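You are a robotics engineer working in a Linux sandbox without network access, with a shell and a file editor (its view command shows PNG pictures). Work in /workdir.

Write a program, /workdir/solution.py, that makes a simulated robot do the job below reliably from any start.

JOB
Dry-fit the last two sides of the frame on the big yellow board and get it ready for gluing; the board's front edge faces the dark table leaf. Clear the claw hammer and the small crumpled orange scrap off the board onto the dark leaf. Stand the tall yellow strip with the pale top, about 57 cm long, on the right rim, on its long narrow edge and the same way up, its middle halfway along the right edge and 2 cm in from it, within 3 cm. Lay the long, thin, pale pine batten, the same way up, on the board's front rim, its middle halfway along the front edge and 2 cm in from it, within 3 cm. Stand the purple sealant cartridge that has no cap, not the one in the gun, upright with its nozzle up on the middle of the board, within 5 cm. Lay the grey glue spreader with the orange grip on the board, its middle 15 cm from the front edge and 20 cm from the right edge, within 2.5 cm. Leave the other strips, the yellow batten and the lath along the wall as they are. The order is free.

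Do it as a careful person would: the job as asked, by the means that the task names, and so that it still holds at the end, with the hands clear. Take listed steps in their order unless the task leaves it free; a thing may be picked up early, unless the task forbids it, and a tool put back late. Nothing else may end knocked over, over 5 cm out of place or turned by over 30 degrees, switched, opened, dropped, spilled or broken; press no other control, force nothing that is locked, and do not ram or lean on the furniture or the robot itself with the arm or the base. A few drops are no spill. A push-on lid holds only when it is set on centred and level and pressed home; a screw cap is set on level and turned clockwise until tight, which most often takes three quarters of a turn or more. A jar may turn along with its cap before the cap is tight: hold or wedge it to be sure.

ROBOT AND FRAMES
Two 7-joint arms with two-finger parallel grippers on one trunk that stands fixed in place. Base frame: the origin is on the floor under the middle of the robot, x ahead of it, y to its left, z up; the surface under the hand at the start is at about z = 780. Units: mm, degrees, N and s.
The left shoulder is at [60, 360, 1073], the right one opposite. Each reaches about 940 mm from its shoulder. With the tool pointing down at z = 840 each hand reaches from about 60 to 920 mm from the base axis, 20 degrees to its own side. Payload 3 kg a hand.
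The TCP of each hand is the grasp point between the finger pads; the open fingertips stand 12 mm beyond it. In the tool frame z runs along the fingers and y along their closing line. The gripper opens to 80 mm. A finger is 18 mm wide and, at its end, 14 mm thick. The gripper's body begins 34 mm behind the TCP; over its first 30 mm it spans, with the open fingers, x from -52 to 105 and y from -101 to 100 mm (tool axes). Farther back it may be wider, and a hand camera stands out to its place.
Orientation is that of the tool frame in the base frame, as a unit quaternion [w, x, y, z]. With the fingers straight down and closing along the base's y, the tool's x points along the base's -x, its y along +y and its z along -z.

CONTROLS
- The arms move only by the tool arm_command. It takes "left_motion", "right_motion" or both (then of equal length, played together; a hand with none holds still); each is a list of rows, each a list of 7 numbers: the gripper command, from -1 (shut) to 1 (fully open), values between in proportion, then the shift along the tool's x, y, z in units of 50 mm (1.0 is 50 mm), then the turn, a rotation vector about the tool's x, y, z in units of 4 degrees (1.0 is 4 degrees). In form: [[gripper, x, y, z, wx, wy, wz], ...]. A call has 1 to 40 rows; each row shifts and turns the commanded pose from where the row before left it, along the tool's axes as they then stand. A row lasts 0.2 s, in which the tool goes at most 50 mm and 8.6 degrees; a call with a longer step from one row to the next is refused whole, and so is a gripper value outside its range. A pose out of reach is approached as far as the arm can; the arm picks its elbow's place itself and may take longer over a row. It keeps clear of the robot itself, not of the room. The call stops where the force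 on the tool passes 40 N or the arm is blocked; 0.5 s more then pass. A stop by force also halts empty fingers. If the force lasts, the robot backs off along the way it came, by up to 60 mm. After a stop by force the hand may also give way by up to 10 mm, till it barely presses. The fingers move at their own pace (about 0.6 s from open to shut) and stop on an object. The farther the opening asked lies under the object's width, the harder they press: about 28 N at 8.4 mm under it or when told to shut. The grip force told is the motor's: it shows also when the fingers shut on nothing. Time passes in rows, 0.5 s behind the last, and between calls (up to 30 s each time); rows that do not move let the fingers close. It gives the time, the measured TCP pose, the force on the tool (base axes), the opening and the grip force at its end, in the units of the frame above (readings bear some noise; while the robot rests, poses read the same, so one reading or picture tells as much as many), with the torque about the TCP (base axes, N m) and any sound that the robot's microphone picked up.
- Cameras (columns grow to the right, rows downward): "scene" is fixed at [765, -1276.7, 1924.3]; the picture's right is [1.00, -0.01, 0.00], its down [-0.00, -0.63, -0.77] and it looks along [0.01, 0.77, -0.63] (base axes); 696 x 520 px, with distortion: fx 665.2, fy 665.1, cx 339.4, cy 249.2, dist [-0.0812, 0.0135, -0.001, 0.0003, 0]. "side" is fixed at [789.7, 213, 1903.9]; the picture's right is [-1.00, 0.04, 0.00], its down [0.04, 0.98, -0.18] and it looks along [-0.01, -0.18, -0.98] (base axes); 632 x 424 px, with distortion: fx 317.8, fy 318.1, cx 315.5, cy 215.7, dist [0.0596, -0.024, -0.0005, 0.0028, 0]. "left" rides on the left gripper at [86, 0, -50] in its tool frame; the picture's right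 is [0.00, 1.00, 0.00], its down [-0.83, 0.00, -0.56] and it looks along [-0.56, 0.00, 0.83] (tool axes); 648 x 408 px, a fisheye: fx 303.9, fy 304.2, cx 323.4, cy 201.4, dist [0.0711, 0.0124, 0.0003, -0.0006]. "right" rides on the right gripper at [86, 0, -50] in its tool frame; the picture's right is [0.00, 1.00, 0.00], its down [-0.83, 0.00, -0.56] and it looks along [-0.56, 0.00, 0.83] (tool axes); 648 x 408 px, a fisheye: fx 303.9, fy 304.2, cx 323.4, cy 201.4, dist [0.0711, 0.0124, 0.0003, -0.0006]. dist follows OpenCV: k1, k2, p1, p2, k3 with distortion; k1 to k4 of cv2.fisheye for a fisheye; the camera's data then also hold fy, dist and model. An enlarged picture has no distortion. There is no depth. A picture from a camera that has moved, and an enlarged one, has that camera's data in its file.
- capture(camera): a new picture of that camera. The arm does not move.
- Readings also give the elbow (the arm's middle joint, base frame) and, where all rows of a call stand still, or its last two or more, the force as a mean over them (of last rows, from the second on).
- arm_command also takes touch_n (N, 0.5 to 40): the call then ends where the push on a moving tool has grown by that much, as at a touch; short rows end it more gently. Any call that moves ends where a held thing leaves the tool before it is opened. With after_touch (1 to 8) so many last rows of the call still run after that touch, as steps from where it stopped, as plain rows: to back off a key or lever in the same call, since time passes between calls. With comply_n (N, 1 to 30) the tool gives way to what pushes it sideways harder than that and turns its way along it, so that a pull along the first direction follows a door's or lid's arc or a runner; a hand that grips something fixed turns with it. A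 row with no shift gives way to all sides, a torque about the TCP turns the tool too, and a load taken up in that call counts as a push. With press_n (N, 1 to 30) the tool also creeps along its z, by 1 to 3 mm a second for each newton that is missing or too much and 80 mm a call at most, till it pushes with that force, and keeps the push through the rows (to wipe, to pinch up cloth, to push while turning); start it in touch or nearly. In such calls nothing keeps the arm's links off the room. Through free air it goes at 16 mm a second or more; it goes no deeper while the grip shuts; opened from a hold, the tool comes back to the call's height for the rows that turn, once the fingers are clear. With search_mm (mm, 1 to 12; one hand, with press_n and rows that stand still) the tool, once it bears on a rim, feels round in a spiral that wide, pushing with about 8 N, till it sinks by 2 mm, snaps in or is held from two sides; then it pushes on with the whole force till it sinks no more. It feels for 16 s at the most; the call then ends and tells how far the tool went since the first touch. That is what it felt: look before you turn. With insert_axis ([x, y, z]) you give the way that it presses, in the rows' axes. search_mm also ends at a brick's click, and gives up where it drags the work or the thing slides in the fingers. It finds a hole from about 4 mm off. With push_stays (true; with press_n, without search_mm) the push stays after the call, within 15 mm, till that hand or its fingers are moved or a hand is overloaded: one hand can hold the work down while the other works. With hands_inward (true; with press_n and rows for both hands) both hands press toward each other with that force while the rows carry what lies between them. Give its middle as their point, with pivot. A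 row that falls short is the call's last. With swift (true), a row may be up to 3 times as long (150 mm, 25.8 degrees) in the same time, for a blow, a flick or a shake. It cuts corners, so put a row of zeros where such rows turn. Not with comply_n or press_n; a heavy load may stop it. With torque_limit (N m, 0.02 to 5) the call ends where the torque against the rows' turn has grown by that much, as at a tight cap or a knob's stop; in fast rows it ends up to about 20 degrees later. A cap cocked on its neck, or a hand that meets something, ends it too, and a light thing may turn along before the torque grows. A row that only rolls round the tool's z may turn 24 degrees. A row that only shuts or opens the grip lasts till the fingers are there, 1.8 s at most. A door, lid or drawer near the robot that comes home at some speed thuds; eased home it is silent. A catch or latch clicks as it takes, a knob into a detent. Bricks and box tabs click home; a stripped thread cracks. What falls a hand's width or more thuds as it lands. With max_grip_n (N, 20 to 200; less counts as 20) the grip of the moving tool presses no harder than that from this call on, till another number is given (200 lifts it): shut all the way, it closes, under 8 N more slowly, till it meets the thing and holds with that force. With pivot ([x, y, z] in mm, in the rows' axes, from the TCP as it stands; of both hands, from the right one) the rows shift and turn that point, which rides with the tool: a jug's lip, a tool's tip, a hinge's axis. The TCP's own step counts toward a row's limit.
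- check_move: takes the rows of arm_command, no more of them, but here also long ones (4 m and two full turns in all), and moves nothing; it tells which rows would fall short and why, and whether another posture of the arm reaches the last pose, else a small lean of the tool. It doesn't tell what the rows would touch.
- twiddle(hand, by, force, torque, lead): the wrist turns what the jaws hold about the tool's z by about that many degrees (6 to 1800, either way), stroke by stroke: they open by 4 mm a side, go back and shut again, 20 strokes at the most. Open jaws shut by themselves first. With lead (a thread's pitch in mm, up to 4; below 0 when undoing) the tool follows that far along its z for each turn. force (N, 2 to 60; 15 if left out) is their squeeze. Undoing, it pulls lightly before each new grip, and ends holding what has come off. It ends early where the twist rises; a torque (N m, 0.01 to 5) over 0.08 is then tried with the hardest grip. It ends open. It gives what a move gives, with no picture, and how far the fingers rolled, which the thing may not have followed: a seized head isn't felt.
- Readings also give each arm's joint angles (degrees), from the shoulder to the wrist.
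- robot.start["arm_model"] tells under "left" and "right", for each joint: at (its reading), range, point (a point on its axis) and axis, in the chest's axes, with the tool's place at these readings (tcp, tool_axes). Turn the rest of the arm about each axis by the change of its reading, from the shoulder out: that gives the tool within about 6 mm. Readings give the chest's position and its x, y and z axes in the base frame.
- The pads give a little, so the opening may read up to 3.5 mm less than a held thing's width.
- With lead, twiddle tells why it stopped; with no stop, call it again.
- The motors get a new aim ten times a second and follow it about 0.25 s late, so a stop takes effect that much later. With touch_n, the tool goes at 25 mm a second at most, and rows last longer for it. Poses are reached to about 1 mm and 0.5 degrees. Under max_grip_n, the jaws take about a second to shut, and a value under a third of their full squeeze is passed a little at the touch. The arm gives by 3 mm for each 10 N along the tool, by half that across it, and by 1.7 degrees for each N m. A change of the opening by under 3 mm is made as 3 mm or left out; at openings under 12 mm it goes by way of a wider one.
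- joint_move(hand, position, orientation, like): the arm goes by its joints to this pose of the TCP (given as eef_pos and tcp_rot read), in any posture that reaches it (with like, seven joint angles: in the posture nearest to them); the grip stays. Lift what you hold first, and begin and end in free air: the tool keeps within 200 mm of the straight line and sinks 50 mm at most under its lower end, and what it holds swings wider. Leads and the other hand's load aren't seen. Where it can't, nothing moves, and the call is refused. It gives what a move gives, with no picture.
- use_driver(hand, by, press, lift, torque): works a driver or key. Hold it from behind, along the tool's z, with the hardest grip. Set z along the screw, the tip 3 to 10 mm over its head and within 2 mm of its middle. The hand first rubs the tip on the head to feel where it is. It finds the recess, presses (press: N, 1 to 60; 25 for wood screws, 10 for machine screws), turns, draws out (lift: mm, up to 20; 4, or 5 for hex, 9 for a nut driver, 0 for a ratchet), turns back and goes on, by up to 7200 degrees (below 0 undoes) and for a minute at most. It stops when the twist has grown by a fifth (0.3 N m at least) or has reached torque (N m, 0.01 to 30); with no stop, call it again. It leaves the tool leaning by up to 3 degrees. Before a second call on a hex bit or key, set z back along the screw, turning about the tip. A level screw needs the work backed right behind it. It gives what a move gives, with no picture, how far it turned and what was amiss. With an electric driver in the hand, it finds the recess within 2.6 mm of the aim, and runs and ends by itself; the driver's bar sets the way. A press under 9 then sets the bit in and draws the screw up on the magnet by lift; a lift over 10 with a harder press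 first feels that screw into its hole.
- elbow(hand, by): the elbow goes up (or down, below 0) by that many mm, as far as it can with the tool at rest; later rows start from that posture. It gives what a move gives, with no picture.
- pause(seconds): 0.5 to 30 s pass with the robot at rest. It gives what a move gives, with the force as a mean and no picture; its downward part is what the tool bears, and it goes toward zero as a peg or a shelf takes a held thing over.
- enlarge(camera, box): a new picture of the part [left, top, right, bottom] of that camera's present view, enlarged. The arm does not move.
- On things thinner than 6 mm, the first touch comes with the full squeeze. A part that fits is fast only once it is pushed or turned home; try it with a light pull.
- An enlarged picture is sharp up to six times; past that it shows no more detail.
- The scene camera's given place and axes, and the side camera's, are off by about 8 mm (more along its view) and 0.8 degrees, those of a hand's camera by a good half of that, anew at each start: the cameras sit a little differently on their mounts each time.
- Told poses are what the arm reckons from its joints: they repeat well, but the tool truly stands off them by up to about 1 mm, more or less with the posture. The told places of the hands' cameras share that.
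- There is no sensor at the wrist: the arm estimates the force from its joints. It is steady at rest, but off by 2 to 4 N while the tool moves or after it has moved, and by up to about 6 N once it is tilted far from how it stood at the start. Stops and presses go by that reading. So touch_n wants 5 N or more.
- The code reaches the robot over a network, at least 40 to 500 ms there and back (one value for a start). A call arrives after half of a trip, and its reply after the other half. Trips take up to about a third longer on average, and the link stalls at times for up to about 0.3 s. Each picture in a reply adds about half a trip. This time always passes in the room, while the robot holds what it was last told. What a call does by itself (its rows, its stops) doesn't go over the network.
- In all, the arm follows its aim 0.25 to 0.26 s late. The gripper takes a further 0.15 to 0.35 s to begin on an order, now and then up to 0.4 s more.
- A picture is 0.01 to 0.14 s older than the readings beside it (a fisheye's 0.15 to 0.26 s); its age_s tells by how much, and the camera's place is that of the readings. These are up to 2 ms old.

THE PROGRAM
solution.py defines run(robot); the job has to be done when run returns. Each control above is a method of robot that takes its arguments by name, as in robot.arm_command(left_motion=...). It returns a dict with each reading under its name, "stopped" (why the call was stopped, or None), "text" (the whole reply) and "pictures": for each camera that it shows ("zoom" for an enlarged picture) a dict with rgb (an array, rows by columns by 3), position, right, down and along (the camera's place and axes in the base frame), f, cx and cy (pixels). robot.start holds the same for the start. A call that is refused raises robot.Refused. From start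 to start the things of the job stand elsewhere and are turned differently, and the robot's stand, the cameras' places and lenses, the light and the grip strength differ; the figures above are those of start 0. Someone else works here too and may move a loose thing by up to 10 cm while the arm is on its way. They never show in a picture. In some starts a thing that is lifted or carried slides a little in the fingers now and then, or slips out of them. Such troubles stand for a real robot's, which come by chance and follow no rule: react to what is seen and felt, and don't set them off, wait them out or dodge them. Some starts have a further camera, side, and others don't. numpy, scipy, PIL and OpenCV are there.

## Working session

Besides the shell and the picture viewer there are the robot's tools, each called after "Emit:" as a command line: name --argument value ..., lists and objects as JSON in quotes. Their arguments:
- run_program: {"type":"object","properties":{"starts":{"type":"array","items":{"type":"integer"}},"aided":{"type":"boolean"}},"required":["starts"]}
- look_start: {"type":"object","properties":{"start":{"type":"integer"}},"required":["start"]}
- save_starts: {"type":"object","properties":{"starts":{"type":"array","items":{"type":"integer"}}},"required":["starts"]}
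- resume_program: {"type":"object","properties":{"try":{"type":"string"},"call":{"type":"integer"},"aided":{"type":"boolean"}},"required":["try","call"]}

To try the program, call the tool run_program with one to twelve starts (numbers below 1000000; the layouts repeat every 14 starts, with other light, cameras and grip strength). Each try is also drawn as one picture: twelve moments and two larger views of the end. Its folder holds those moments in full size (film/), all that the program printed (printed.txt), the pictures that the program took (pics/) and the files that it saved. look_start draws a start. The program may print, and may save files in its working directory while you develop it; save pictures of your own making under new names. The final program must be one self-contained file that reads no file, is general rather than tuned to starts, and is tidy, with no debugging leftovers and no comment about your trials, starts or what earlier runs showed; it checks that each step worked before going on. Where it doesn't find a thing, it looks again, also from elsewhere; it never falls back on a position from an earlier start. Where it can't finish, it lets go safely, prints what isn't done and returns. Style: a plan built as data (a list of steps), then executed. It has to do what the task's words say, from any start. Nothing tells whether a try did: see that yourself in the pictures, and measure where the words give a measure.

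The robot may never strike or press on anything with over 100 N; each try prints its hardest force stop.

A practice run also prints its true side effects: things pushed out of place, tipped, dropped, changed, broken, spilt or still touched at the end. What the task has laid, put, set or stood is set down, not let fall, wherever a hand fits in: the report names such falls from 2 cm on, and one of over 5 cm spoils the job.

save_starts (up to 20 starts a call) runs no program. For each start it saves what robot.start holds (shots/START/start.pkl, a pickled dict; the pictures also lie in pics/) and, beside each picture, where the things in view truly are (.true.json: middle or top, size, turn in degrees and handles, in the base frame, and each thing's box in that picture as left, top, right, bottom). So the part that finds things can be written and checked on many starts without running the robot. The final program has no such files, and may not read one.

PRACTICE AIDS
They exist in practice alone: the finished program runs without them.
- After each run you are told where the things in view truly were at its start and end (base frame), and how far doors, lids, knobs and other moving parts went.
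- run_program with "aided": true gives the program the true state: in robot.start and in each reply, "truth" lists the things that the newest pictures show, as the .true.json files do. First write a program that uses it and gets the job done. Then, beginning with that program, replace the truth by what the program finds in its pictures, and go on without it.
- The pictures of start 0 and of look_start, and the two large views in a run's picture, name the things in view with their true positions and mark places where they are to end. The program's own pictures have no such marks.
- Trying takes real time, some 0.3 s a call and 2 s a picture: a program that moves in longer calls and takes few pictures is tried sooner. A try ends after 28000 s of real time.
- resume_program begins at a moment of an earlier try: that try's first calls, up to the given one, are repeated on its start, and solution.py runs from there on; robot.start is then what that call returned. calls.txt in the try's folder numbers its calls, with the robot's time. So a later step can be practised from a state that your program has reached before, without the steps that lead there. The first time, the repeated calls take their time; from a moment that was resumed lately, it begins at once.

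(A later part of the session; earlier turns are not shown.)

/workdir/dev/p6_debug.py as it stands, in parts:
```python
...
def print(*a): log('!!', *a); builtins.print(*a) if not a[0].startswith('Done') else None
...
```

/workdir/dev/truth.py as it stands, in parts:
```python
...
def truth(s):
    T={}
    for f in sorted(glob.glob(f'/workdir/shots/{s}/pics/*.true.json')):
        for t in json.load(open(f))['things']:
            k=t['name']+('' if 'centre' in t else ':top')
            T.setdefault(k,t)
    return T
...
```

```bash
cd /workdir && cat dev/p4_plan.py
```

```text
# ---------------------------------------------------------------- choosing a carry

LOW, OVER, HIGH = (10,), (36, 54), (75, 125)     # lifts above the board; a low carry goes around all things
ROOM = 15.0                                      # between a carried thing and the others
FREE_ROOM = [   # back, right and left bounds in the board's frame of what is free of clutter
    (-FRONT, RIGHT + 5, -RIGHT - 5), (100, RIGHT - 45, 0), (FRONT - 25, RIGHT - 190, np.inf)]


class Grip(NamedTuple):
    point: tuple       # in the thing's frame
    turn: float        # of the hand against the thing
    tilt: float

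    def place(self, pose):
        """Where a thing is that a hand at this pose holds so."""
        return Place(pose.x, pose.y, pose.yaw - self.turn).at(*-self.point)


class Carry(NamedTuple):
    cost: float
    hand: str
    grip: Grip
    pick: Pose
    put: Pose
    target: Place
    route: tuple = ()  # from the lifted thing to above its target
    away: tuple = ()   # of the open hand afterwards

    @property
    def upright(self):
        return self.put.tilt > 60

    def aimed(self, place, planned):
        """The same carry, begun on a thing that lies a little off the place it was planned for."""
        place = place._replace(yaw=planned.yaw + wrap(place.yaw - planned.yaw, 180))
        shift = place.to_base(self.grip.point) - planned.to_base(self.grip.point)
        pick, lifted = (pose.shifted(*shift) for pose in (self.pick, self.route[0]))
        return self._replace(pick=pick, route=[lifted, *self.route[1:]])


class Bench:
    """What is known of the board, the leaf and the things, and the carries that this allows."""

    def __init__(self, arms, board, leaf_edge):
        self.arms, self.board, self.leaf_edge = arms, board, leaf_edge
        self.places = {}
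        self.refused = []       # hands and poses that the robot has found out of reach
        self.fitted_side = np.array([(*board.to_base((u, v)), radius, TABLE_Z + 60)
                                     for u, v, radius in bar((FRONT + 10, 12 - RIGHT), (-FRONT, 12 - RIGHT), 12)])

    def note_standing(self, place):
        """Notes where the cartridge may stand upright; None if it is known to lie."""
        self.places.pop(STANDING, None)
        if place:
            self.places[STANDING] = place
        self.arms.tall = self.columns([STANDING] if place else [])

    def support(self, xy):
        u, v = self.board.to_own(xy)
        return BOARD_Z if abs(u) < -FRONT and abs(v) < -RIGHT else TABLE_Z

    def on_leaf(self, thing, place, margin):
        columns = thing.columns(place, 0)
        u = self.board.to_own(columns[:, :2])[:, 0] - (self.leaf_edge - LEAF_WIDTH / 2)
        return (np.abs(u) + columns[:, 2]).max() < LEAF_WIDTH / 2 - margin

    def meets(self, thing, place, goal):
        if isinstance(goal, OnLeaf):
            return self.on_leaf(thing, place, 0)
        if isinstance(goal, Upright):
            return False
        aligned = goal.turn is None or abs(wrap(place.yaw - self.board.yaw - goal.turn, 180)) < 2.5
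        return aligned and np.linalg.norm(place.xy - self.board.to_base(goal[:2])) < goal.within

    def may_hold(self, thing, xy):
        """Whether the thing's middle can be at these points: over the board, the leaf or the bench
        between them, and for the tools also close beside the board's right edge."""
        u, v = np.moveaxis(self.board.to_own(xy), -1, 0)
        aside = {CARTRIDGE: 230, SPREADER: 300, SCRAP: 10}.get(thing, 100)
        on_leaf = (u < self.leaf_edge) & (u > self.leaf_edge - LEAF_WIDTH)
        return on_leaf | ((u >= self.leaf_edge) & (u < -FRONT) & (v > RIGHT - aside) & (v < -RIGHT - 30))

    def columns(self, things):
        places = [(thing, self.places[thing]) for thing in things]
        return np.vstack([np.zeros((0, 4))]
                         + [thing.columns(place, self.support(place.xy) + thing.height) for thing, place in places])

    def obstacles(self, but):
        return np.vstack([self.fitted_side, self.columns([thing for thing in self.places if thing is not but])])

    def beyond(self, columns):
        """How far columns reach out of the free room."""
        (u, v), radius = self.board.to_own(columns[:, :2]).T, columns[:, 2]
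        beside = radius + np.min([np.max([u - back, right - v, v - left], 0) for back, right, left in FREE_ROOM], 0)
        beside = np.where(columns[:, 3] > TABLE_Z + 115, 0, beside)
        return max(beside.max(), (u + radius + FRONT).max(), (190 - columns[:, 0]).max(), 0)

    def lowest(self, xy, tilt):
        """The height of a TCP whose fingertips are just clear of the board or the table."""
        cosine, sine = heading(abs(tilt))
        return self.support(xy) + 12 * cosine + 8 * sine + 1.5

    def hand_at(self, thing, place, grip):
        z = max(self.support(place.xy) + thing.grip_z, self.lowest(place.xy, grip.tilt))
        return Pose(*place.to_base(grip.point), z, place.yaw + grip.turn, grip.tilt)

    def windings(self, hand, pose, slack):
        """The pose in each winding that the arm can take; none near a pose that was refused."""
        misses = [np.linalg.norm(pose.xyz - bad.xyz) + abs(wrap(pose.yaw - bad.yaw)) + 3 * abs(pose.tilt - bad.tilt)
                  for other, bad in self.refused if other == hand]
        return self.arms.windings(hand, pose, slack) if min(misses, default=np.inf) > 20 else []

    def free(self, thing, spots):
        others = self.obstacles(thing)
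        return [(place, cost) for place, cost in spots if gap(thing.columns(place, TABLE_Z), others) > 35]

    def in_the_way(self, thing, goal):
        """The other things that lie where this one is to go."""
        if isinstance(goal, OnLeaf):
            return []
        room = thing.columns(self.board.at(goal.u, goal.v, getattr(goal, "turn", 0) or 0), TABLE_Z)
        if isinstance(goal, Upright):
            room = np.array([[*self.board.to_base(goal[:2]), CARTRIDGE_RADIUS, TABLE_Z]])
        return [other for other, place in self.places.items()
                if other is not thing and gap(room, other.columns(place, BOARD_Z + 50)) < ROOM + 5]

    def leaf_spots(self, thing, goal):
        middle = self.board.to_own((self.board.x, goal.y))[1]
        spots = [(self.board.at(self.leaf_edge - LEAF_WIDTH / 2 + du, middle + dv, turn), abs(du) / 25 + abs(dv) / 30)
                 for du in (0, -25, 25, -50, 50) for dv in (0, -60, 60, -130, 130, 220) for turn in goal.turns]
        return self.free(thing, [(place, cost) for place, cost in spots if self.on_leaf(thing, place, 25)])

    def relay_spots(self, thing):
        """Free places between the two arms, each with how much worse it is than the best."""
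        middle = self.board.to_own((self.board.x, 0))[1]
        spots = [(self.board.at(u, middle + dv, turn + flip), abs(u + 100) / 40 + abs(dv) / 40)
                 for u in (-20, -60, -100, -140) for dv in range(-60, 181, 40)
                 for turn in range(-15, 91, 15) for flip in range(0, thing.period, 180)]
        inside = [(place, cost) for place, cost in spots if not self.beyond(thing.columns(place, TABLE_Z))]
        return self.free(thing, inside) + self.leaf_spots(thing, OnLeaf(100, (90, 270)))

    def targets(self, thing, goal, hand):
        """Places that would meet the goal, each with how much worse it is than the best."""
        if isinstance(goal, Place):
            return [(goal._replace(yaw=goal.yaw + turn), 0) for turn in range(0, 360, int(thing.period))]
        if isinstance(goal, OnLeaf):
            return self.leaf_spots(thing, goal)
        if isinstance(goal, OnBoard):
            turns = ANY_TURN if goal.turn is None else (goal.turn, goal.turn + 180)
            return [(self.board.at(goal.u, goal.v, turn), 0) for turn in turns]
        middle = self.board.to_base(goal[:2])
        out = self.arms.outward(hand, middle)
        return [(Place(*(middle - back * heading(out)), out - SIDE[hand] * aside), abs(aside - 45) / 5)
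                for aside in (45, 55, 35) for back in (140, 190) if SIDE[hand] * middle[1] > 0]

    def picks(self, thing, place):
        """The grips that a hand can take on the thing at that place: (cost, hand, grip, pose)."""
        others, picks = self.obstacles(thing), []
        for hand, (shift, cost), skew, flip, tilt in itertools.product(
                HANDS, thing.grip_shifts, thing.skews, (0, 180), thing.tilts):
            grip = Grip(thing.grip_at + shift * heading(skew), skew + flip,
                        -tilt if thing is CARTRIDGE and flip else tilt)
            for pose in self.windings(hand, self.hand_at(thing, place, grip), 0):
                room = gap(self.arms.columns(hand, pose, thing.opening), others)
                if room > -6:
                    picks.append((cost + abs(tilt) / 8 + abs(skew) / 8 + max(0, 8 - room) + self.strain(hand, pose)
                                  + abs(pose.yaw - self.arms.aim[hand].yaw) / 200, hand, grip, pose))
        return sorted(picks, key=lambda pick: pick[0])

    def strain(self, hand, pose):
        return max(0, 20 - self.arms.posture(hand, pose)[1]) * 0.4

    def options(self, thing, picks, goal, most):
        """The best pairs of a pick and a put, as carries without a route."""
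        others, options = self.obstacles(thing), []
        targets = {hand: self.targets(thing, goal, hand) for hand in HANDS}
        pairs = [(cost + worse + abs(wrap(target.yaw + grip.turn - pick.yaw)) / 90, hand, grip, pick, target)
                 for cost, hand, grip, pick in picks for target, worse in targets[hand]
                 if not (isinstance(goal, Upright) and grip.turn)]
        for cost, hand, grip, pick, target in sorted(pairs, key=lambda pair: pair[0]):
            for put in self.windings(hand, self.hand_at(thing, target, grip), 5):
                if isinstance(goal, Upright) or gap(self.arms.columns(hand, put, thing.opening), others) > 3:
                    swing = max(0, abs(put.yaw - pick.yaw) - 180) / 20
                    options.append(Carry(cost + swing + self.strain(hand, put), hand, grip, pick, put, target))
            if len(options) >= most:
                break
        return sorted(options, key=lambda option: option.cost)

    def choose(self, thing, goal):
        """The best carry to the goal or to a spot from which the goal is easier; None if there is none."""
        place = self.places[thing]
        u, v = self.board.to_own(place.xy)
        if thing is CARTRIDGE and v < RIGHT and u > -20:
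            return self.drawing(place)
        picks = self.picks(thing, place)
        for lifts in ([LOW], [LOW, OVER, HIGH]) if thing is STRIP else ([LOW, OVER, HIGH],):
            carry = self.direct_or_relayed(thing, picks, goal, lifts)
            if carry:
                return carry
        return None

    def direct_or_relayed(self, thing, picks, goal, lifts):
        place = self.places[thing]
        direct = self.routed(thing, place, goal, self.options(thing, picks, goal, 40), lifts)
        if direct and direct.cost < max(8, picks[0][0] + 6):
            return direct
        relays = []
        for spot, cost in sorted(self.relay_spots(thing), key=lambda spot: spot[1]):
            there = np.linalg.norm(spot.xy - place.xy) > 40 and self.options(thing, picks, spot, 8)
            onward = there and self.options(thing, self.picks(thing, spot), goal, 8)
            if onward:
                relays.append((cost + there[0].cost + onward[0].cost, spot, there, onward))
            if len(relays) >= 24:
                break
        for cost, spot, there, onward in sorted(relays, key=lambda relay: relay[0]):
            if direct and direct.cost < cost + 4:
                break
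            carry = self.routed(thing, spot, goal, onward, lifts) and self.routed(thing, place, spot, there, lifts)
            if carry:
                return carry
        return direct

    def drawing(self, place):
        """Slides the cartridge by its front end out of the clutter beside the board."""
        target = place.at(85, 0)
        for hand, flip, tilt in itertools.product(HANDS[::-1], (180, 0), (0, 8, 15)):
            grip = Grip(np.array([86.0, 0.0]), flip, tilt)
            for pick in self.windings(hand, self.hand_at(CARTRIDGE, place, grip), 15):
                put = pick.shifted(*(target.xy - place.xy))
                if self.windings(hand, put, 15):
                    route = [pick.shifted(dz=3), put.shifted(dz=3)]
                    return Carry(0, hand, grip, pick, put, target, route, [put.shifted(dz=70)])
        return None

    def routed(self, thing, place, goal, options, lifts):
        """The first of the options that has a clear route, a low one if there is any."""
        for heights, carry in itertools.product(lifts, options):
            route = self.route(thing, place, carry, heights)
            if route:
                carry = carry._replace(route=route, away=[carry.put.shifted(dz=70)])
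                carry = self.raised(carry, goal) if isinstance(goal, Upright) else carry
                if carry:
                    return carry
        return None

    def route(self, thing, place, carry, lifts):
        """The lowest clear way between the two poses of the hand that holds the thing."""
        hand, grip, pick = carry.hand, carry.grip, carry.pick
        others, rest = self.obstacles(thing), self.support(place.xy)

        def load(pose):
            return thing.columns(grip.place(pose), TABLE_Z if lifts is LOW else pose.z - pick.z + rest)

        def holder(pose):
            return self.arms.columns(hand, pose, 40)

        def keeps_room(body, poses):
            start, end = (gaps(body(pose), others) - 1 for pose in (poses[0], poses[-1]))
            room = np.minimum(start, np.clip(end, ROOM / 2, ROOM))
            return all((gaps(body(pose), others) >= room).all() for pose in poses)

        def clear(route):
            poses = [route[0], *subdivide(route, 20, 4)]
            reach = max(self.beyond(load(route[0])), self.beyond(load(route[-1]))) + 1
            return (keeps_room(load, poses) and all(self.beyond(load(pose)) <= reach for pose in poses)
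                    and keeps_room(holder, poses) and all(self.arms.can_take(hand, pose, 0) for pose in poses[::-2]))

        inward = unit(self.board.xy - pick.xyz[:2]) * (6 if self.beyond(load(pick)) > 0 else 0)
        for lift in lifts:
            z = pick.z - rest + BOARD_Z + lift
            first, last = pick.shifted(*inward)._replace(z=z), carry.put._replace(z=z)
            for between in self.detours(first, last):
                if clear([first, *between, last]):
                    return [first, *between, last]
        return None

    def detours(self, first, last):
        """Lists of poses to go by: none, or by a lane along the board's front or over the board."""
        yield []
        (_, v0), (_, v1) = self.board.to_own([first[:2], last[:2]])
        inside = np.clip(v0, -200, 200)
        for u in (FRONT - 90, FRONT - 150, FRONT - 30, FRONT + 120):
            for vs in ([v0], [v1], [inside], [v0, v1], [inside, v1]):
                for yaw in (first.yaw, last.yaw):
                    yield [Pose(*self.board.to_base((u, v)), first.z, turn, first.tilt)
                           for v, turn in zip(vs, (yaw, last.yaw))]

    def raised(self, carry, goal):
        """The carry, ended by swinging the cartridge upright with its base kept low over the board."""
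        lying, below = carry.route[-1], carry.grip.point[0] - CARTRIDGE_BASE
        ahead = heading(lying.yaw)
        spot = self.board.to_base(goal[:2]) - (CARTRIDGE.grip_z - CARTRIDGE_RADIUS) * ahead
        base, swing = lying.shifted(dz=-CARTRIDGE.grip_z).xyz, []
        for angle in range(15, 91, 15):
            cosine, sine = heading(angle)
            x, y, z = base + ((*spot, BOARD_Z + 22) - base) * angle / 90
            swing.append(Pose(x, y, z + below * sine + CARTRIDGE.grip_z * cosine, lying.yaw, lying.tilt + angle))
        put = swing[-1].shifted(dz=-22)
        away = [put.shifted(*(-60 * ahead), 12), put.shifted(*(-170 * ahead), 60)]
        others = self.obstacles(CARTRIDGE)
        if all(self.arms.can_take(carry.hand, pose) and gap(self.arms.columns(carry.hand, pose, 80), others) > 5
               for pose in [*swing, put, *away]):
            return carry._replace(route=carry.route + swing, put=put, away=away)
        return None
```

```bash
cd /workdir && cat dev/p5_job.py
```

```text
# ---------------------------------------------------------------- doing the job

OVERVIEWS = [   # hand, point of the board's frame, turn of the hand, height of the camera
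    [("left", (-320, -200), 0, 360), ("left", (0, 80), 180, 470),
     ("right", (-320, -380), 0, 360), ("right", (0, -300), 180, 470)],
    [("right", (-400, -680), 0, 400), ("right", (-120, -380), 180, 400),
     ("left", (-120, -100), 180, 400), ("left", (-380, 380), 0, 400)],
]


class Job:
    """Carries out the steps, each as a loop of looking and carrying."""
    TRIES = 12

    def __init__(self, robot):
        self.arms = Arms(robot)
        self.eyes = Eyes(robot, self.arms)
        self.bench = None

    def view(self, hand, xy, yaws, height):
        """Takes the hand's camera over a point, as near as it gets, and a picture from there."""
        arms = self.arms
        xy = np.array([xy[0], SIDE[hand] * max(SIDE[hand] * xy[1], -230)])
        out, now = heading(arms.outward(hand, xy)), arms.pose(hand).yaw
        for back, yaw in itertools.product((0, 40, 80, 130, 190, 260, -40, -80, -130), yaws):
            tilt = -30 + max(bearing((height, back * out @ heading(yaw))), -10)
            pose = Pose(*(xy - back * out), TABLE_Z + height, yaw, tilt)
            poses = arms.windings(hand, pose.shifted(*(-pose.rotation @ CAMERA_IN_TOOL)), 15)
            if poses and arms.passes(hand, poses[0]):
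                with contextlib.suppress(Trouble):      # a picture from short of that pose serves too
                    arms.travel(hand, min(poses, key=lambda pose: abs(pose.yaw - now)))
                break
        return self.eyes.picture(hand)

    def overview(self, board, views):
        return [self.view(hand, board.to_base(point), [board.yaw + turn], height)
                for hand, point, turn, height in views]

    def survey(self):
        """Finds the board, the leaf and the things."""
        ahead = Place(750, 0, 0)
        guess = rough_board(self.eyes.fixed_pictures(), ahead, 500) or ahead
        for _ in range(4):
            pictures = self.overview(guess, OVERVIEWS[0])
            board = rough_board(pictures, guess, 250)
            if board and np.linalg.norm(board.xy - guess.xy) < 60:
                break
            guess = board or rough_board(self.eyes.fixed_pictures(), ahead, 500) or ahead
        if not board:
            raise Trouble("the board was not found")
        self.bench = Bench(self.arms, *self.eyes.measure(pictures, board))
        for thing in THINGS:
            place = self.eyes.find(thing, pictures, self.bench)
            if place:
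                self.bench.places[thing] = place
        for thing in THINGS:
            if thing not in self.bench.places:
                self.locate(thing)

    def look(self, thing, hand, near):
        """The thing's place as a hand sees it from above, with the whole of it in view."""
        now = self.arms.pose(hand).yaw
        yaws = [near.yaw + turn for turn in ((90, 270) if thing.extent > 100 else ANY_TURN)]
        picture = self.view(hand, near.xy, sorted(yaws, key=lambda yaw: abs(wrap(yaw - now))), 260 + thing.extent / 2.5)
        return self.eyes.find(thing, [picture], self.bench, near)

    def locate(self, thing):
        """Finds the thing anew: around its last place, by either hand, and then all over the bench."""
        bench = self.bench
        last, place = bench.places.pop(thing, None), None
        for hand in self.arms.nearest_first(last.xy) if last else ():
            place = place or self.look(thing, hand, last)
        for views in OVERVIEWS:
            place = place or self.eyes.find(thing, self.overview(bench.board, views), bench)
        if place and not (last and np.linalg.norm(place.xy - last.xy) < 30):
            place = self.look(thing, self.arms.nearest_first(place.xy)[0], place) or place
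        if place:
            bench.places[thing] = place
            if thing is CARTRIDGE:
                bench.note_standing(None)
        return place

    def achieve(self, step):
        """Brings the step's thing to its goal; returns whether it was seen there."""
        thing, goal, bench = step.thing, step.goal, self.bench
        doubted = None
        bench.refused.clear()
        for _ in range(self.TRIES):
            place = self.locate(thing)
            if not place or bench.meets(thing, place, goal):
                return bool(place)
            if not all(self.achieve(Step("make room", other, OnLeaf(bench.places[other].y, ANY_TURN)))
                       for other in bench.in_the_way(thing, goal)):
                return False
            carry = self.plan(thing, goal)
            if not carry:
                return False
            try:
                close = self.eyes.still_at(thing, self.eyes.picture(carry.hand), bench, place)
                if not close and not (doubted and np.linalg.norm(doubted.xy - place.xy) < 10):
                    doubted = place
                    continue
                doubted = None
                self.carry_out(thing, carry.aimed(close, place) if close else carry)
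                if carry.upright and self.eyes.standing(self.eyes.picture(carry.hand), carry.put.xyz[:2], goal.within):
                    del bench.places[thing]
                    return True
            except Trouble as trouble:
                print(f"Trying again to {step.text}: {trouble}.")
                self.let_go(carry.hand)
        return False

    def plan(self, thing, goal):
        """The best carry that the robot itself finds in reach; the hand is left above its pick."""
        arms, bench = self.arms, self.bench
        for _ in range(self.TRIES):
            carry = bench.choose(thing, goal)
            if not carry:
                break
            hand, doubtful = carry.hand, carry.pick
            with contextlib.suppress(Trouble):
                arms.travel(hand, arms.eased(hand, carry.pick.shifted(dz=100)))
                if arms.confirms(hand, [carry.pick, *carry.route, carry.put, *carry.away]):
                    return carry
                if arms.confirms(hand, [carry.pick, carry.route[0]]):
                    doubtful = bench.hand_at(thing, carry.target, carry.grip)
            bench.refused.append((hand, doubtful))
        return None

    def holds(self, hand, thing):
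        return self.arms.reading[hand + "_grip_force"] > 2 and thing.held[0] < self.arms.width(hand) < thing.held[1]

    def carry_out(self, thing, carry):
        """Picks the thing up and sets it down at its target, or back where it was if the way is barred."""
        arms, hand = self.arms, carry.hand
        self.pick_up(thing, hand, carry.pick)
        try:
            for poses, step in ((carry.route[:1], 8), (carry.route[1:], 20)):
                arms.go(hand, *poses, step=step, turn=4)
                if not self.holds(hand, thing):
                    raise Trouble(f"the {thing.name} slipped")
            if not self.lower(hand, carry.put) and carry.upright:
                raise Trouble("the cartridge's base did not meet the board")
        except Trouble:
            way = subdivide([carry.pick, *carry.route], 20, 4)
            if self.holds(hand, thing) and not arms.move(hand, *way[arms.nearest(hand, way)::-1], step=20, turn=4):
                self.lower(hand, carry.pick)
                self.release(hand)
            self.bench.places[thing] = carry.grip.place(arms.pose(hand))
            raise
        self.release(hand)
        self.bench.places[thing] = carry.target
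        if carry.upright:
            self.bench.note_standing(Place(carry.put.x, carry.put.y, 0))
            arms.grip(hand, 80)
        arms.go(hand, *carry.away, step=25)

    def pick_up(self, thing, hand, pick):
        arms = self.arms
        arms.opening[hand] = thing.opening
        arms.go(hand, pick.shifted(dz=min(thing.height + 5, 35)), step=15)
        arms.move(hand, pick, step=3.5, touch_n=8)
        if arms.pose(hand).z > pick.z + 5:
            raise Trouble("the fingers met something")
        arms.grip(hand, 0)
        if not self.holds(hand, thing):
            raise Trouble(f"the fingers missed the {thing.name}")

    def lower(self, hand, pose):
        """Lowers the load to the pose and beyond, as far as the fingertips allow; returns whether it bears."""
        arms = self.arms
        beyond = pose._replace(z=max(pose.z - 18, self.bench.lowest(pose[:2], pose.tilt) + 1))
        for _ in range(4):
            before = arms.pose(hand).z
            touched = arms.move(hand, beyond, step=2.5, touch_n=7)
            if not pose.z + 4 < arms.pose(hand).z < before - 2:
                break
        return bool(touched)

    def release(self, hand):
        """Eases the fingers off a thing."""
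        held = self.arms.width(hand)
        self.arms.grip(hand, held + 7)
        self.arms.grip(hand, held + 24)

    def let_go(self, hand):
        """Lowers whatever the hand still holds till it bears, opens the hand and lifts it clear."""
        arms = self.arms
        with contextlib.suppress(Trouble):
            if arms.opening[hand] == 0 and arms.width(hand) > 5:
                arms.move(hand, arms.pose(hand)._replace(z=TABLE_Z), step=2.5, touch_n=7)
            arms.grip(hand, max(arms.opening[hand], arms.width(hand) + 24))
            arms.move(hand, arms.pose(hand).shifted(dz=70), step=20)


def run(robot):
    job, done = Job(robot), {step.text: False for step in PLAN}
    try:
        job.survey()
        for step in PLAN:
            done[step.text] = False
            done[step.text] = job.achieve(step)
    except Trouble as trouble:
        print(f"Stopped: {trouble}.")
    for hand in HANDS:
        with contextlib.suppress(Trouble):
            job.arms.park(hand)
    for text, worked in done.items():
        print(f"{'Done' if worked else 'NOT DONE'}: {text}.")
```

```bash
cd /workdir && cat dev/p3_aided.py; echo ------; cat dev/fake.py; echo ------; cat dev/reg.py; echo ------; cat dev/neg.py; echo ------; cat dev/p7_inject.py; echo -----; cat dev/p6_debug.py; echo ----; cat dev/sum.sh; ls runs | tail -40
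```

```text
import pickle, builtins
LOG = open('log.txt', 'w')
def print(*a): builtins.print(*a, file=LOG, flush=True)
NAMES = {'hammer': 'claw hammer', 'scrap': 'creased film scrap', 'strip': 'yellow frame strip', 'batten': 'thin pine batten', 'cartridge': 'sealant cartridge', 'spreader': 'plastic glue spreader'}
LAST = {}
def TRACE(arms, hand):
    r = arms.reading
    msg = ''
    for t in r.get('truth', []):
        if t['name'] in NAMES.values():
            s = (t['centre'], t.get('yaw'), t.get('tilt'))
            o = LAST.get(t['name'])
            if o and (np.abs(np.subtract(o[0], s[0])).max() > 1.5 or (s[1] is not None and (abs(wrap(o[1] - s[1])) > 1 or abs(o[2] - s[2]) > 0))):
                msg += ' [%s %s %s %s]' % (t['name'].split()[-1], [int(v) for v in s[0]], s[1], s[2])
            LAST[t['name']] = s
    if msg or r['stopped']:
        print('    t=%.1f' % r['time_s'], hand, np.round(arms.pose(hand)).astype(int).tolist(), 'w', arms.width(hand), ('TOUCH' if 'as much as was asked' in r['stopped'] else r['stopped'][:200]) if r['stopped'] else '', msg)
class Eyes:
    def __init__(self, robot):
        self.robot = robot; self.T = {}; self.log = []; self.note(robot.start); self.nozzle = 176
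        self.pics = [dict(p, camera=c, truth=dict(self.T)) for c, p in robot.start['pictures'].items()]
    def note(self, r):
        for t in r['truth']: self.T[t['name'] + ('' if 'centre' in t else ':top')] = t
    def picture(self, cam):
        r = self.robot.capture(camera=cam); self.note(r)
        self.pics.append(dict(r['pictures'][cam], camera=cam, truth=dict(self.T), index=len(self.pics)))
        return self.pics[-1]
    def rough_board(self):
        t = self.T['yellow board:top']; return Place(*t['top'][:2], t['yaw'] + 90)
    def fit_board(self, board, pictures):
        return board, -315.
    def standing(self, pictures):
        return self.T['sealant cartridge']['tilt'] < 5
    def find(self, thing, pictures, bench):
        t = self.T[NAMES[thing.name]]; c = np.array(t['centre'][:2]); near = bench.places.get(thing)
        self.log.append((thing.name, [p['index'] for p in pictures], {k.name: tuple(v) for k, v in bench.places.items()}))
        if thing is SCRAP:
            k = np.array(t['own_corners'])[:, :2]; return Place(*c, bearing(k[3] - k[0] + k[2] - k[1]))
        if thing is CARTRIDGE:
            yaw = t['yaw'] - 90
            if near and abs(wrap(yaw - near.yaw)) > 90: yaw += 180
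            return Place(*(c - 47.5 * heading(yaw)), yaw)
        return Place(*c, t['yaw']).at(0, 5 if thing is HAMMER else 0)
    def close(self):
        pickle.dump((self.pics, self.log), open('data.pkl', 'wb'))
------
# kinematic stand-in for the robot, to try the planner off line
import sys, time; sys.path.insert(0,'/workdir/dev')
from truth import *
exec(open('/workdir/dev/p1_head.py').read()+open('/workdir/dev/p2_arms.py').read()+open('/workdir/dev/p3_aided.py').read()+open('/workdir/dev/p4_plan.py').read())
print = builtins.print
def setup(s):
    class R:
        start=start(s); Refused=KeyError
        def check_move(self,**k): 
            n=len(list(k.values())[0]); 
            if n>40: print('TOO MANY ROWS',n)
            return {'text':'ok'}
    R.start['truth']=list(truth(s).values())
    r=R(); A=Arms(r); E=Eyes(r); b=Bench(A,E.rough_board(),-315.)
    for th in (HAMMER, STRIP, BATTEN, CARTRIDGE, SPREADER, SCRAP): b.places[th]=E.find(th,[],b)
    return b
if __name__=='__main__':
  for s in map(int,sys.argv[1:]):
    b=setup(s); print('start',s,b.board)
    todo=PLAN[:-5]
    while todo:
        st=todo[0]; way=[] if b.meets(st.thing,b.places[st.thing],st.goal) else [o for o in b.in_the_way(st.thing,st.goal) if not b.on_leaf(o,b.places[o],3)]
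        if way: st=Step('room',way[0],OnLeaf(b.places[way[0]].y,ANY_TURN))
        else: todo=todo[1:]
        for i in range(3):
            if b.meets(st.thing,b.places[st.thing],st.goal): break
            t=time.time(); c=b.choose(st.thing,st.goal); relay=c and not c.upright and not b.meets(st.thing,c.target,st.goal)
            I=lambda p:np.round(p).astype(int).tolist()
            print('  ',st.thing.name,'relay' if relay else '',c and (round(float(c.cost),1),c.hand,I(c.pick),len(c.route),int(c.route[0].z-c.pick.z),I(c.put), 'off',int(np.linalg.norm(c.pick.xyz[:2]-b.places[st.thing].xy))),'%.1fs'%(time.time()-t))
            if not c: break
            b.places[st.thing]=c.target; b.arms.aim[c.hand]=c.put
            if c.upright: break
------
import sys; sys.argv=[sys.argv[0],'/workdir/solution.py','x']
exec(open('/workdir/dev/neg.py').read().split("def job(d)")[0])
def job(d):
    P,C,cal=pickle.load(open(d+'/seen.pkl','rb')); b=S.Bench(None,S.Place(*cal[0]),cal[1]); E=S.Eyes(None,None); out=[]
    for name,idx,places,near,res in C:
        if not res or (len(idx)==1 and name not in ('spreader','hammer')): continue
        t=TH[name]; b.places={TH[k]:S.Place(*v) for k,v in places.items() if k!=name}
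        q=E.find(t,[pic(P,i,cal) for i in idx],b,near and S.Place(*near))
        dd=None if q is None else (round(float(np.linalg.norm(q.xy-np.array(res[:2]))),1),round(S.wrap(q.yaw-res[2],t.period),1))
        if dd is None or dd[0]>4 or abs(dd[1])>3: out.append((d[-3:],name,idx,dd))
    return out
print(sum(mp.Pool(2).map(job,sorted(glob.glob('/workdir/runs/022_*')+glob.glob('/workdir/runs/019_*'))),[]))
------
# false detections: look for each thing in pictures taken for the others
import sys, glob, pickle, collections, importlib.util, numpy as np, multiprocessing as mp, cv2
cv2.setNumThreads(1)
spec=importlib.util.spec_from_file_location('S',sys.argv[1]); S=importlib.util.module_from_spec(spec); sys.modules['S']=S; spec.loader.exec_module(S)
TH={t.name:t for t in S.THINGS}; WHICH=sys.argv[2].split(',')
def pic(P,i,cal):
    p=S.Picture(P[i],P[i]['camera']); rot=p.axes@np.linalg.inv(np.column_stack([[0,1,0],[-.829,0,-.559],[-.559,0,.829]])); pos=p.position-rot@S.CAMERA_IN_TOOL
    p.position,p.axes=p.corrected(cal[2][p.camera]); p.hide_hand(pos,rot); return p
def job(d):
    P,C,cal=pickle.load(open(d+'/seen.pkl','rb')); b=S.Bench(None,S.Place(*cal[0]),cal[1]); E=S.Eyes(None,None); out=[]; seen=set()
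    for name,idx,places,near,res in C:
        if len(idx)>1 or not near or not res: continue
        places=dict(places); places[name]=res; p=pic(P,idx[0],cal); near=S.Place(*near)
        for n in WHICH:
            t=TH[n]; key=(n,name,round(res[0]/60),round(res[1]/60))
            if n not in places or key in seen: continue
            seen.add(key)
            b.places={TH[k]:S.Place(*v) for k,v in places.items() if k!=n}
            s=E.search(t,[p],b,near); sc,q=s.shape(near,140) if t.parts else s.creases(near,140)
            dist=np.linalg.norm(q.xy-np.array(places[n][:2])); ang=abs(S.wrap(q.yaw-places[n][2],180))
            kind='pos' if n==name else 'other' if dist<60 or (t.extent>100 and ang<8 and abs(q.to_own(places[n][:2])[1])<20) else 'neg'
            step=min(t.parts[0].size[1]/3.5,6) if t.parts else 0
            parts=[round(s._replace(thing=S.replace(t,parts=(pt,)),bias=lambda xy:0).match(q,(step,step),[0],step)[0]/pt.weight,2) for pt in t.parts]
            out.append((n,kind,round(sc,2),parts,d[-3:],idx[0],name[:3],np.round(b.board.to_own(q.xy)).astype(int).tolist(),int(dist)))
    return out
if __name__=='__main__':
    dirs=sorted(glob.glob('/workdir/runs/022_*'))[::int(sys.argv[3])]
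    R=sum(mp.Pool(2).map(job,dirs),[])
    for n in WHICH:
        pos=sorted(r[2:] for r in R if r[0]==n and r[1]=='pos'); neg=sorted((r[2:] for r in R if r[0]==n and r[1]=='neg'),reverse=True)
        print(n,'POS',len(pos),[p[0] for p in pos[:5]],'med',pos[len(pos)//2][0],'far',[p for p in pos if p[-1]>12][:3],'parts min',np.min([p[1] for p in pos],0)); print('   NEG',len(neg),'over',sum(x[0]>S.LEAST_SCORE for x in neg))
        for x in [x for x in neg if x[0]>0.12][:40][::max(1,sum(x[0]>0.12 for x in neg)//6)]: print('     ',*x)
------
import random
DONE = {}
@hook(Arms, '_command')
def _(f, self, hand, rows, **k):
    rng = CUR.setdefault('rng', random.Random(str(self.robot.start['left_eef_pos'])))
    th = CUR.get('held')
    if not (th and self.opening[hand] == 0 and not k and len(rows) >= 6 and any(rows[-1][1:]) and DONE.get(th.name, 0) < 1
            and rng.random() < PROB[th.name]):
        return f(self, hand, rows, **k)
    DONE[th.name] = 1
    i = rng.randrange(len(rows) - 4); g = (self.width(hand) + (14 if th is SCRAP else 6)) / 40 - 1; n = rng.choice((2, 3))
    first = rows[:i] + [[g] + r[1:] for r in rows[i:i + n]] + rows[i + n:i + n + 1]
    r = f(self, hand, first + [[-1, 0, 0, 0, 0, 0, 0]] * 3)
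    log('    t=%.0f INJECT' % self.reading['time_s'], th.name, i, len(rows), rr(self.pose(hand)), self.width(hand), (r or '')[:70])
    if r or (th is not SCRAP and self.width(hand) < 5):
        return r or 'the held thing left the tool'
    return f(self, hand, rows[i + n + 1:])
PROB = dict(hammer=0.6, scrap=0.5, strip=0.25, batten=0.6, cartridge=0.3, spreader=0.4)
-----


import pickle, builtins, time
LOG = open('log.txt', 'w'); PICS = []; CALLS = []; CUR = {}
def log(*a): builtins.print(*a, file=LOG, flush=True)
def print(*a): log('!!', *a); builtins.print(*a) if not a[0].startswith('Done') else None
def rr(p): return None if p is None else [round(float(v), 1) if i == 2 and len(p) == 3 else int(round(v)) for i, v in enumerate(p)]
def own(b, p): return None if p is None else rr([*b.board.to_own(p.xy), wrap(p.yaw - b.board.yaw)])
def hook(cls, name):
    def deco(g):
        f = getattr(cls, name); setattr(cls, name, lambda self, *a, **k: g(f, self, *a, **k))
    return deco
@hook(Picture, '__init__')
def _(f, self, shot, cam):
    f(self, shot, cam); self.index = len(PICS); PICS.append(dict(shot, camera=cam, index=len(PICS)))
for nm in ('shape', 'creases', 'match'):
    def mk(nm):
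        @hook(Search, nm)
        def _(f, self, *a):
            r = f(self, *a); CUR[nm] = r; return r
    mk(nm)
@hook(Eyes, 'measure')
def _(f, self, P, b):
    r = f(self, P, b); CUR['calib'] = tuple(r[0]), r[1], self.corrections
    log('board', rr(b), rr(r[0]), r[1], {k: np.round(v, 1).tolist() for k, v in self.corrections.items()}); return r
@hook(Eyes, 'find')
def _(f, self, thing, P, bench, near=None):
    r = f(self, thing, P, bench, near); sc = CUR['shape' if thing.parts else 'creases'][0]
    CALLS.append((thing.name, [p.index for p in P], {k.name: tuple(v) for k, v in bench.places.items()}, near and tuple(near), r and tuple(r)))
    off = '' if not (r and near) else 'off %s' % rr([*near.to_own(r.xy), wrap(r.yaw - near.yaw, thing.period)])
    log('  find', thing.name, [p.index for p in P], P[0].camera[0], '%.2f' % sc, own(bench, r), off); return r
@hook(Eyes, 'still_at')
def _(f, self, thing, P, bench, place):
    r = f(self, thing, P, bench, place)
    if thing.extent >= 100:
        sc, q = CUR['match']; log('  still', thing.name, P.index, '%.2f' % sc, rr([*place.to_own(q.xy), wrap(q.yaw - place.yaw)]), '' if r else 'MOVED')
    elif not r: log('  MOVED')
    return r
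@hook(Eyes, 'standing')
def _(f, self, P, *a):
    r = f(self, P, *a); log('  standing', P.index, r); return r
@hook(Arms, '_command')
def _(f, self, hand, rows, **k):
    w0 = self.width(hand); r = f(self, hand, rows, **k); R = self.reading
    extra = [l for l in R['text'].split('\n') if 'sound' in l.lower() or 'heard' in l.lower()]
    touch = r and 'as much as was asked' in r
    if (r and not touch) or extra or (self.opening[hand] == 0 and w0 < 49 and abs(self.width(hand) - w0) > 1.5 and any(any(x[1:]) for x in rows)):
        log('    t=%.0f' % R['time_s'], hand, rr(self.pose(hand)), 'w', w0, self.width(hand), R[hand + '_contact_force'], (r or '')[:160], extra)
    return r
@hook(Arms, 'confirms')
def _(f, self, *a):
    r = f(self, *a)
    if not r: log('  UNCONFIRMED')
    return r
@hook(Job, 'achieve')
def _(f, self, step):
    log(step.text, self.arms.reading['time_s']); return f(self, step)
@hook(Job, 'carry_out')
def _(f, self, thing, c):
    log('  carry', round(c.cost, 1), c.hand, rr(c.pick), len(c.route), round(c.route[0].z - c.pick.z), rr(c.put)); return f(self, thing, c)
@hook(Job, 'pick_up')
def _(f, self, thing, hand, pick):
    try: return f(self, thing, hand, pick)
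    finally: log('    picked dz %.1f w' % (self.arms.pose(hand).z - pick.z), self.arms.width(hand), self.arms.reading[hand + '_grip_force'])
@hook(Job, 'lower')
def _(f, self, hand, pose):
    w = self.arms.width(hand); r = f(self, hand, pose)
    log('    put dz %.1f w' % (self.arms.pose(hand).z - pose.z), w, r); return r
@hook(Arms, '_command')
def _(f, self, hand, rows, **k):
    r = f(self, hand, rows, **k); J = self.reading[hand + '_joint angles']
    if abs(J[2]) > 60: log('    t=%.0f twist' % self.reading['time_s'], hand, rr(self.pose(hand)), rr(J))
    return r
@hook(Arms, 'park')
def _(f, self, hand):
    r = f(self, hand)
    if 'pictures' not in self.reading or not self.reading['pictures']: log('    park', hand, rr(self.reading[hand + '_joint angles'])) if 0 else None
    return r
_run = run
def run(robot):
    try: _run(robot)
    finally: pickle.dump((PICS, CALLS, CUR.get('calib')), open('seen.pkl', 'wb'))
NAMES = {'hammer': 'claw hammer', 'scrap': 'creased film scrap', 'strip': 'yellow frame strip', 'batten': 'thin pine batten', 'cartridge': 'sealant cartridge', 'spreader': 'plastic glue spreader'}
LASTP = {}
@hook(Job, 'pick_up')
def _(f, self, thing, hand, pick):
    CUR['held'] = thing; CUR['rel'] = None; return f(self, thing, hand, pick)
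@hook(Arms, '_command')
def _(f, self, hand, rows, **k):
    r = f(self, hand, rows, **k); R = self.reading
    for t in R.get('truth', []):
        if 'centre' not in t or t['name'] not in NAMES.values(): continue
        if self.opening[hand] == 0 and t['name'] == NAMES[CUR['held'].name]:
            p, rot = self.frame(hand); rel = (np.array(t['centre']) - p) @ rot
            if CUR['rel'] is not None and np.abs(rel - CUR['rel']).max() > 2:
                log('    t=%.0f SLID' % R['time_s'], rr(rel - CUR['rel']), 'tilt', t.get('tilt'), 'z', t['centre'][2], 'w', self.width(hand), len(rows))
            CUR['rel'] = rel
        elif t['name'] in LASTP and np.abs(np.subtract(t['centre'], LASTP[t['name']])).max() > 4:
            log('    t=%.0f SHIFTED' % R['time_s'], t['name'], np.subtract(t['centre'], LASTP[t['name']]).tolist(), t.get('yaw'), t.get('tilt'))
        LASTP[t['name']] = t['centre']
    return r
----
# condensed log: troubles, moved things, low scores, odd puts
for d in "$@"; do echo "== $d"; awk '/^!! Done/{next} /^!!|MOVED|UNCONF|t=|standing|None/{print; next} /find/{ n=split($0,a,"] "); split(a[2],b," "); if (b[2]+0<0.27) {print; next}; if (match($0,/off \[.*\]/)) { split(substr($0,RSTART+5,RLENGTH-6),o,", "); if (o[1]^2+o[2]^2>196 || o[3]^2>144) print } } /put dz/{ if ($3^2>36) print }' /workdir/runs/$d/log.txt | cut -c1-${W:-150}; done
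019_start122
019_start123
019_start124
019_start133
020_start124
021_start124
022_start140
022_start141
022_start142
022_start143
022_start144
022_start145
022_start147
022_start148
022_start149
022_start150
022_start152
022_start153
023_start150
024_start150
025_start262158
025_start28802
025_start333337
025_start4471
025_start500011
025_start500017
025_start612346
025_start734519
025_start77004
025_start851250
025_start90917
025_start918283
026_start500017
027_start500017
028_start0
028_start1
028_start12
028_start2
028_start3
028_start7
```

```bash
cd /workdir && cp -r dev /tmp/dev_backup_1145 && python - <<'E'
import sys; sys.path.insert(0,'dev')
from truth import *
import numpy as np
for s in range(14):
    T=truth(s)
    sp=[t for k,t in T.items() if 'spreader' in k][0]
    if s==0: print(sp); print(list(T))
    c=np.array(sp['centre'][:2]); b=[t for k,t in T.items() if 'yellow board' in k and 'top' in t][0]
    near=sorted((round(np.linalg.norm(np.array(t['centre'][:2])-c)),k) for k,t in T.items() if 'centre' in t and t is not sp)[:2]
    print(s, sp['centre'], sp['yaw'], sp.get('tilt'), np.round(c-b['top'][:2]), near)
E
for d in 028_start3 028_start7; do W=170 sh dev/sum.sh $d | grep -v twist | tail -32; done
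```

```text
{'name': 'plastic glue spreader', 'centre': [463.0, -221.0, 787.0], 'size': [69.0, 70.0, 14.0], 'yaw': -95.0, 'tilt': 0, 'foot_top_z': [780.0, 794.0], 'box': [-49, 10, 1, 86]}
['claw hammer', 'dark table leaf:top', 'creased film scrap', 'yellow frame strip', 'right rim strip on the yellow board:top', 'thin pine batten', 'front rim on the yellow board:top', 'sealant cartridge', 'yellow board:top', 'plastic glue spreader', 'red nozzle cap', 'washer', 'nut', 'yellow board', 'short chipboard strip']
0 [463.0, -221.0, 787.0] -95.0 0 [-359.   -3.] [(228, 'red nozzle cap'), (346, 'sealant cartridge')]
1 [554.0, -191.0, 787.0] -165.0 0 [-318.   27.] [(241, 'red nozzle cap'), (312, 'sealant cartridge')]
2 [477.0, -219.0, 787.0] -90.0 0 [-345. -101.] [(138, 'red nozzle cap'), (331, 'sealant cartridge')]
3 [410.0, -108.0, 787.0] -114.0 0 [-362.   60.] [(286, 'red nozzle cap'), (354, 'claw hammer')]
4 [454.0, -293.0, 787.0] 128.0 0 [-318.  -75.] [(145, 'red nozzle cap'), (302, 'sealant cartridge')]
5 [457.0, -128.0, 787.0] 80.0 0 [-365.   40.] [(269, 'red nozzle cap'), (361, 'sealant cartridge')]
6 [482.0, -96.0, 787.0] 88.0 0 [-340.   22.] [(243, 'red nozzle cap'), (332, 'sealant cartridge')]
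7 [493.0, -313.0, 787.0] 67.0 0 [-379. -195.] [(123, 'red nozzle cap'), (383, 'washer')]
8 [476.0, -154.0, 787.0] 95.0 0 [-346.   14.] [(238, 'red nozzle cap'), (336, 'sealant cartridge')]
9 [454.0, -281.0, 787.0] -67.0 0 [-318. -113.] [(112, 'red nozzle cap'), (307, 'sealant cartridge')]
10 [429.0, -102.0, 787.0] -81.0 0 [-343.  116.] [(305, 'claw hammer'), (334, 'red nozzle cap')]
11 [417.0, -75.0, 787.0] -44.0 0 [-355.   43.] [(352, 'sealant cartridge'), (360, 'claw hammer')]
12 [440.0, -22.0, 787.0] 176.0 0 [-382.   96.] [(327, 'red nozzle cap'), (349, 'claw hammer')]
13 [441.0, -204.0, 787.0] 49.0 0 [-381.   14.] [(253, 'red nozzle cap'), (370, 'sealant cartridge')]
    t=288 left [775, 213, 809, -153, -15] w 1.8 0.0 [1.2, -0.3, 0.3]  []
    t=288 SLID [41, 21, 25.5] tilt None z 786.0 w 0.0 7
    t=288 INJECT scrap 0 30 [775, 213, 809, -153, -15] 0.0 
    t=294 SLID [-232, 384, -63.0] tilt None z 786.0 w 0.0 26
    t=298 SLID [-447, -216, -116.5] tilt None z 786.0 w 0.0 14
    t=300 SLID [4, 2, -13.2] tilt None z 786.0 w 0.0 6
  find scrap [22] l 0.00 None 
  find scrap [23] r 0.00 None 
  find scrap [28] r 0.12 None 
    t=411 SHIFTED creased film scrap [-89.0, 65.0, -1.0] None None
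    t=411 SLID [1, 0, 14.7] tilt 0 z 791.0 w 14.0 13
    t=411 INJECT batten 6 18 [635, 72, 808, 61, 0] 14.0 
    t=413 SHIFTED creased film scrap [-208.0, 103.0, -1.0] None None
    put dz 10.2 w 14.0 True
  find scrap [33] l 0.19 [241, -381, -19.4] off [-14, 1, -11.9]
  find spreader [34] r 0.54 [-392, -309, -95.0] off [5, -33, 20.0]
    t=484 right [406, -104, 829, 85, 0] w 21.3 0.0 [0.5, 1.9, -3.0]  []
    t=484 SLID [1, -1, 33.0] tilt 0 z 787.0 w 0.0 8
    t=484 INJECT spreader 1 6 [406, -104, 829, 85, 0] 0.0 
!! Trying again to lay the spreader on the board: the right hand did not arrive (the held thing left the tool).
    t=524 SHIFTED plastic glue spreader [-9.0, 0.0, 0.0] -90.0 0
  find scrap [40] r 0.13 None 
  find scrap [41] l 0.18 [205, -381, -148.2] off [-34, -11, 51.3]
  find scrap [42] r 0.09 None 
  find scrap [46] r 0.09 None 
  find scrap [47] l 0.25 [220, -376, 45.3] off [-15, 4, 13.4]
  standing 51 True
  find scrap [52] l 0.17 [198, -382, -140.7] off [-20, 11, -6.0]
  find scrap [56] r 0.13 None 
  find scrap [57] l 0.24 [212, -378, 45.9] off [-14, 6, 6.6]
!! NOT DONE: clear the scrap onto the leaf.
!! NOT DONE: stand the strip on the right rim.
    t=533 SHIFTED plastic glue spreader [10.0, -4.0, 0.0] 70.0 13
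!! Trying again to lay the spreader on the board: the fingers met something.
    t=546 SHIFTED thin pine batten [8.0, -3.0, 0.0] -87.0 0
    t=546 SHIFTED plastic glue spreader [12.0, -3.0, 0.0] 71.0 13
  find spreader [47] l 0.22 [-249, -208, 80.7] off [2, -11, 10.0]
  find batten [50] l 0.52 [-217, -5, 92.7] off [-5, -23, 2.3]
!! Trying again to lay the spreader on the board: the fingers met something.
    t=608 SHIFTED thin pine batten [6.0, 0.0, 0.0] -86.0 0
    t=608 SHIFTED plastic glue spreader [11.0, -4.0, 0.0] 71.0 13
!! Trying again to lay the spreader on the board: the fingers met something.
    t=622 SHIFTED thin pine batten [8.0, -2.0, 0.0] -85.0 0
    t=622 SHIFTED plastic glue spreader [10.0, -3.0, 1.0] 72.0 11
!! Trying again to lay the spreader on the board: the fingers met something.
    t=640 SHIFTED thin pine batten [8.0, -2.0, 0.0] -85.0 0
    t=640 SHIFTED plastic glue spreader [12.0, -2.0, 1.0] 72.0 10
  find spreader [59] l 0.24 [-218, -221, 84.0] off [-2, -12, 3.3]
  standing 62 True
  find batten [65] l 0.52 [-193, -12, 95.5] off [-9, -24, 2.7]
!! Trying again to make room: the fingers met something.
    t=716 SHIFTED plastic glue spreader [10.0, -3.0, 1.0] 73.0 12
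!! Trying again to make room: the fingers met something.
    t=728 SHIFTED thin pine batten [8.0, -2.0, 0.0] -84.0 0
    t=728 SHIFTED plastic glue spreader [11.0, -2.0, 0.0] 73.0 12
  find spreader [71] l 0.25 [-195, -225, 79.0] off [-2, -1, 0.0]
!! Trying again to make room: the fingers met something.
    t=740 SHIFTED thin pine batten [8.0, -2.0, 0.0] -83.0 0
    t=740 SHIFTED plastic glue spreader [11.0, -2.0, 0.0] 73.0 12
  find spreader [72] l 0.19 [-185, -227, 84.0] off [-2, -11, 5.0]
  find spreader [74] l 0.21 [-188, -227, 82.3] off [0, 3, -1.7]
  find batten [75] l 0.51 [-177, -17, 97.0] off [-6, -15, 1.5]
!! NOT DONE: lay the batten on the front rim.
!! NOT DONE: lay the spreader on the board.
```

```bash
cd /workdir && cat dev/pv.py; grep -n "scrap" runs/028_start3/log.txt | head -20; python dev/pv.py 028_start3 0.8 23 25 33 47 ; grep -h "find scrap" runs/022_*/log.txt | awk '{n=split($0,a,"] "); split(a[2],b," "); k=(index(a[1],",")?"overview":"close"); print k, b[2]}' | sort | awk '{s[$1]=s[$1]" "$2} END{for(k in s) print k, s[k]}'
```

```text
import sys,pickle,numpy as np,cv2
sys.path.insert(0,'/workdir/dev'); from sheet import sheet
P=pickle.load(open('/workdir/runs/%s/seen.pkl'%sys.argv[1],'rb'))[0]; ims=[]
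for i in map(int,sys.argv[3:]):
    im=np.ascontiguousarray(P[i]['rgb'][...,::-1]); cv2.putText(im,str(i),(5,20),0,.7,(0,255,0),2); ims.append(im)
sheet(ims,2 if len(ims)<=4 else 3,'/tmp/a.png',float(sys.argv[2]))
7:  find scrap [2, 3, 4, 5] l 1.14 [67, 0, -151.4] 
53:clear the scrap onto the leaf 264.8
54:  find scrap [20] l 0.59 [69, 1, 26.7] off [-2, 0, -1.9]
55:  find scrap [21] l 0.59 [72, 2, -163.7] off [3, 0, -10.4]
60:    t=288 INJECT scrap 0 30 [775, 213, 809, -153, -15] 0.0 
65:  find scrap [22] l 0.00 None 
66:  find scrap [23] r 0.00 None 
72:  find scrap [24, 25, 26, 27] l 0.39 [227, -378, 172.5] 
73:  find scrap [28] r 0.12 None 
79:    t=411 SHIFTED creased film scrap [-89.0, 65.0, -1.0] None None
82:    t=413 SHIFTED creased film scrap [-208.0, 103.0, -1.0] None None
88:  find scrap [33] l 0.19 [241, -381, -19.4] off [-14, 1, -11.9]
115:clear the scrap onto the leaf 528.7
116:  find scrap [40] r 0.13 None 
117:  find scrap [41] l 0.18 [205, -381, -148.2] off [-34, -11, 51.3]
118:  find scrap [42] r 0.09 None 
127:  find scrap [46] r 0.09 None 
128:  find scrap [47] l 0.25 [220, -376, 45.3] off [-15, 4, 13.4]
144:clear the scrap onto the leaf 665.7
145:  find scrap [52] l 0.17 [198, -382, -140.7] off [-20, 11, -6.0]
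overview  1.08 1.12 1.14 1.15 1.16 1.17 1.17 1.18 1.18 1.19 1.20 1.21
close  0.23 0.34 0.35 0.35 0.35 0.36 0.37 0.37 0.37 0.37 0.38 0.38 0.39 0.39 0.39 0.40 0.40 0.40 0.41 0.41 0.41 0.42 0.42 0.43 0.44 0.44 0.46 0.46 0.47 0.47 0.48 0.49 0.49 0.53 0.54 0.56 0.57 0.58 0.58 0.58 0.58 0.58 0.59 0.59 0.59 0.59 0.60 0.60 0.60 0.60 0.60 0.60 0.61 0.61 0.61 0.61 0.61 0.61 0.62 0.62
```

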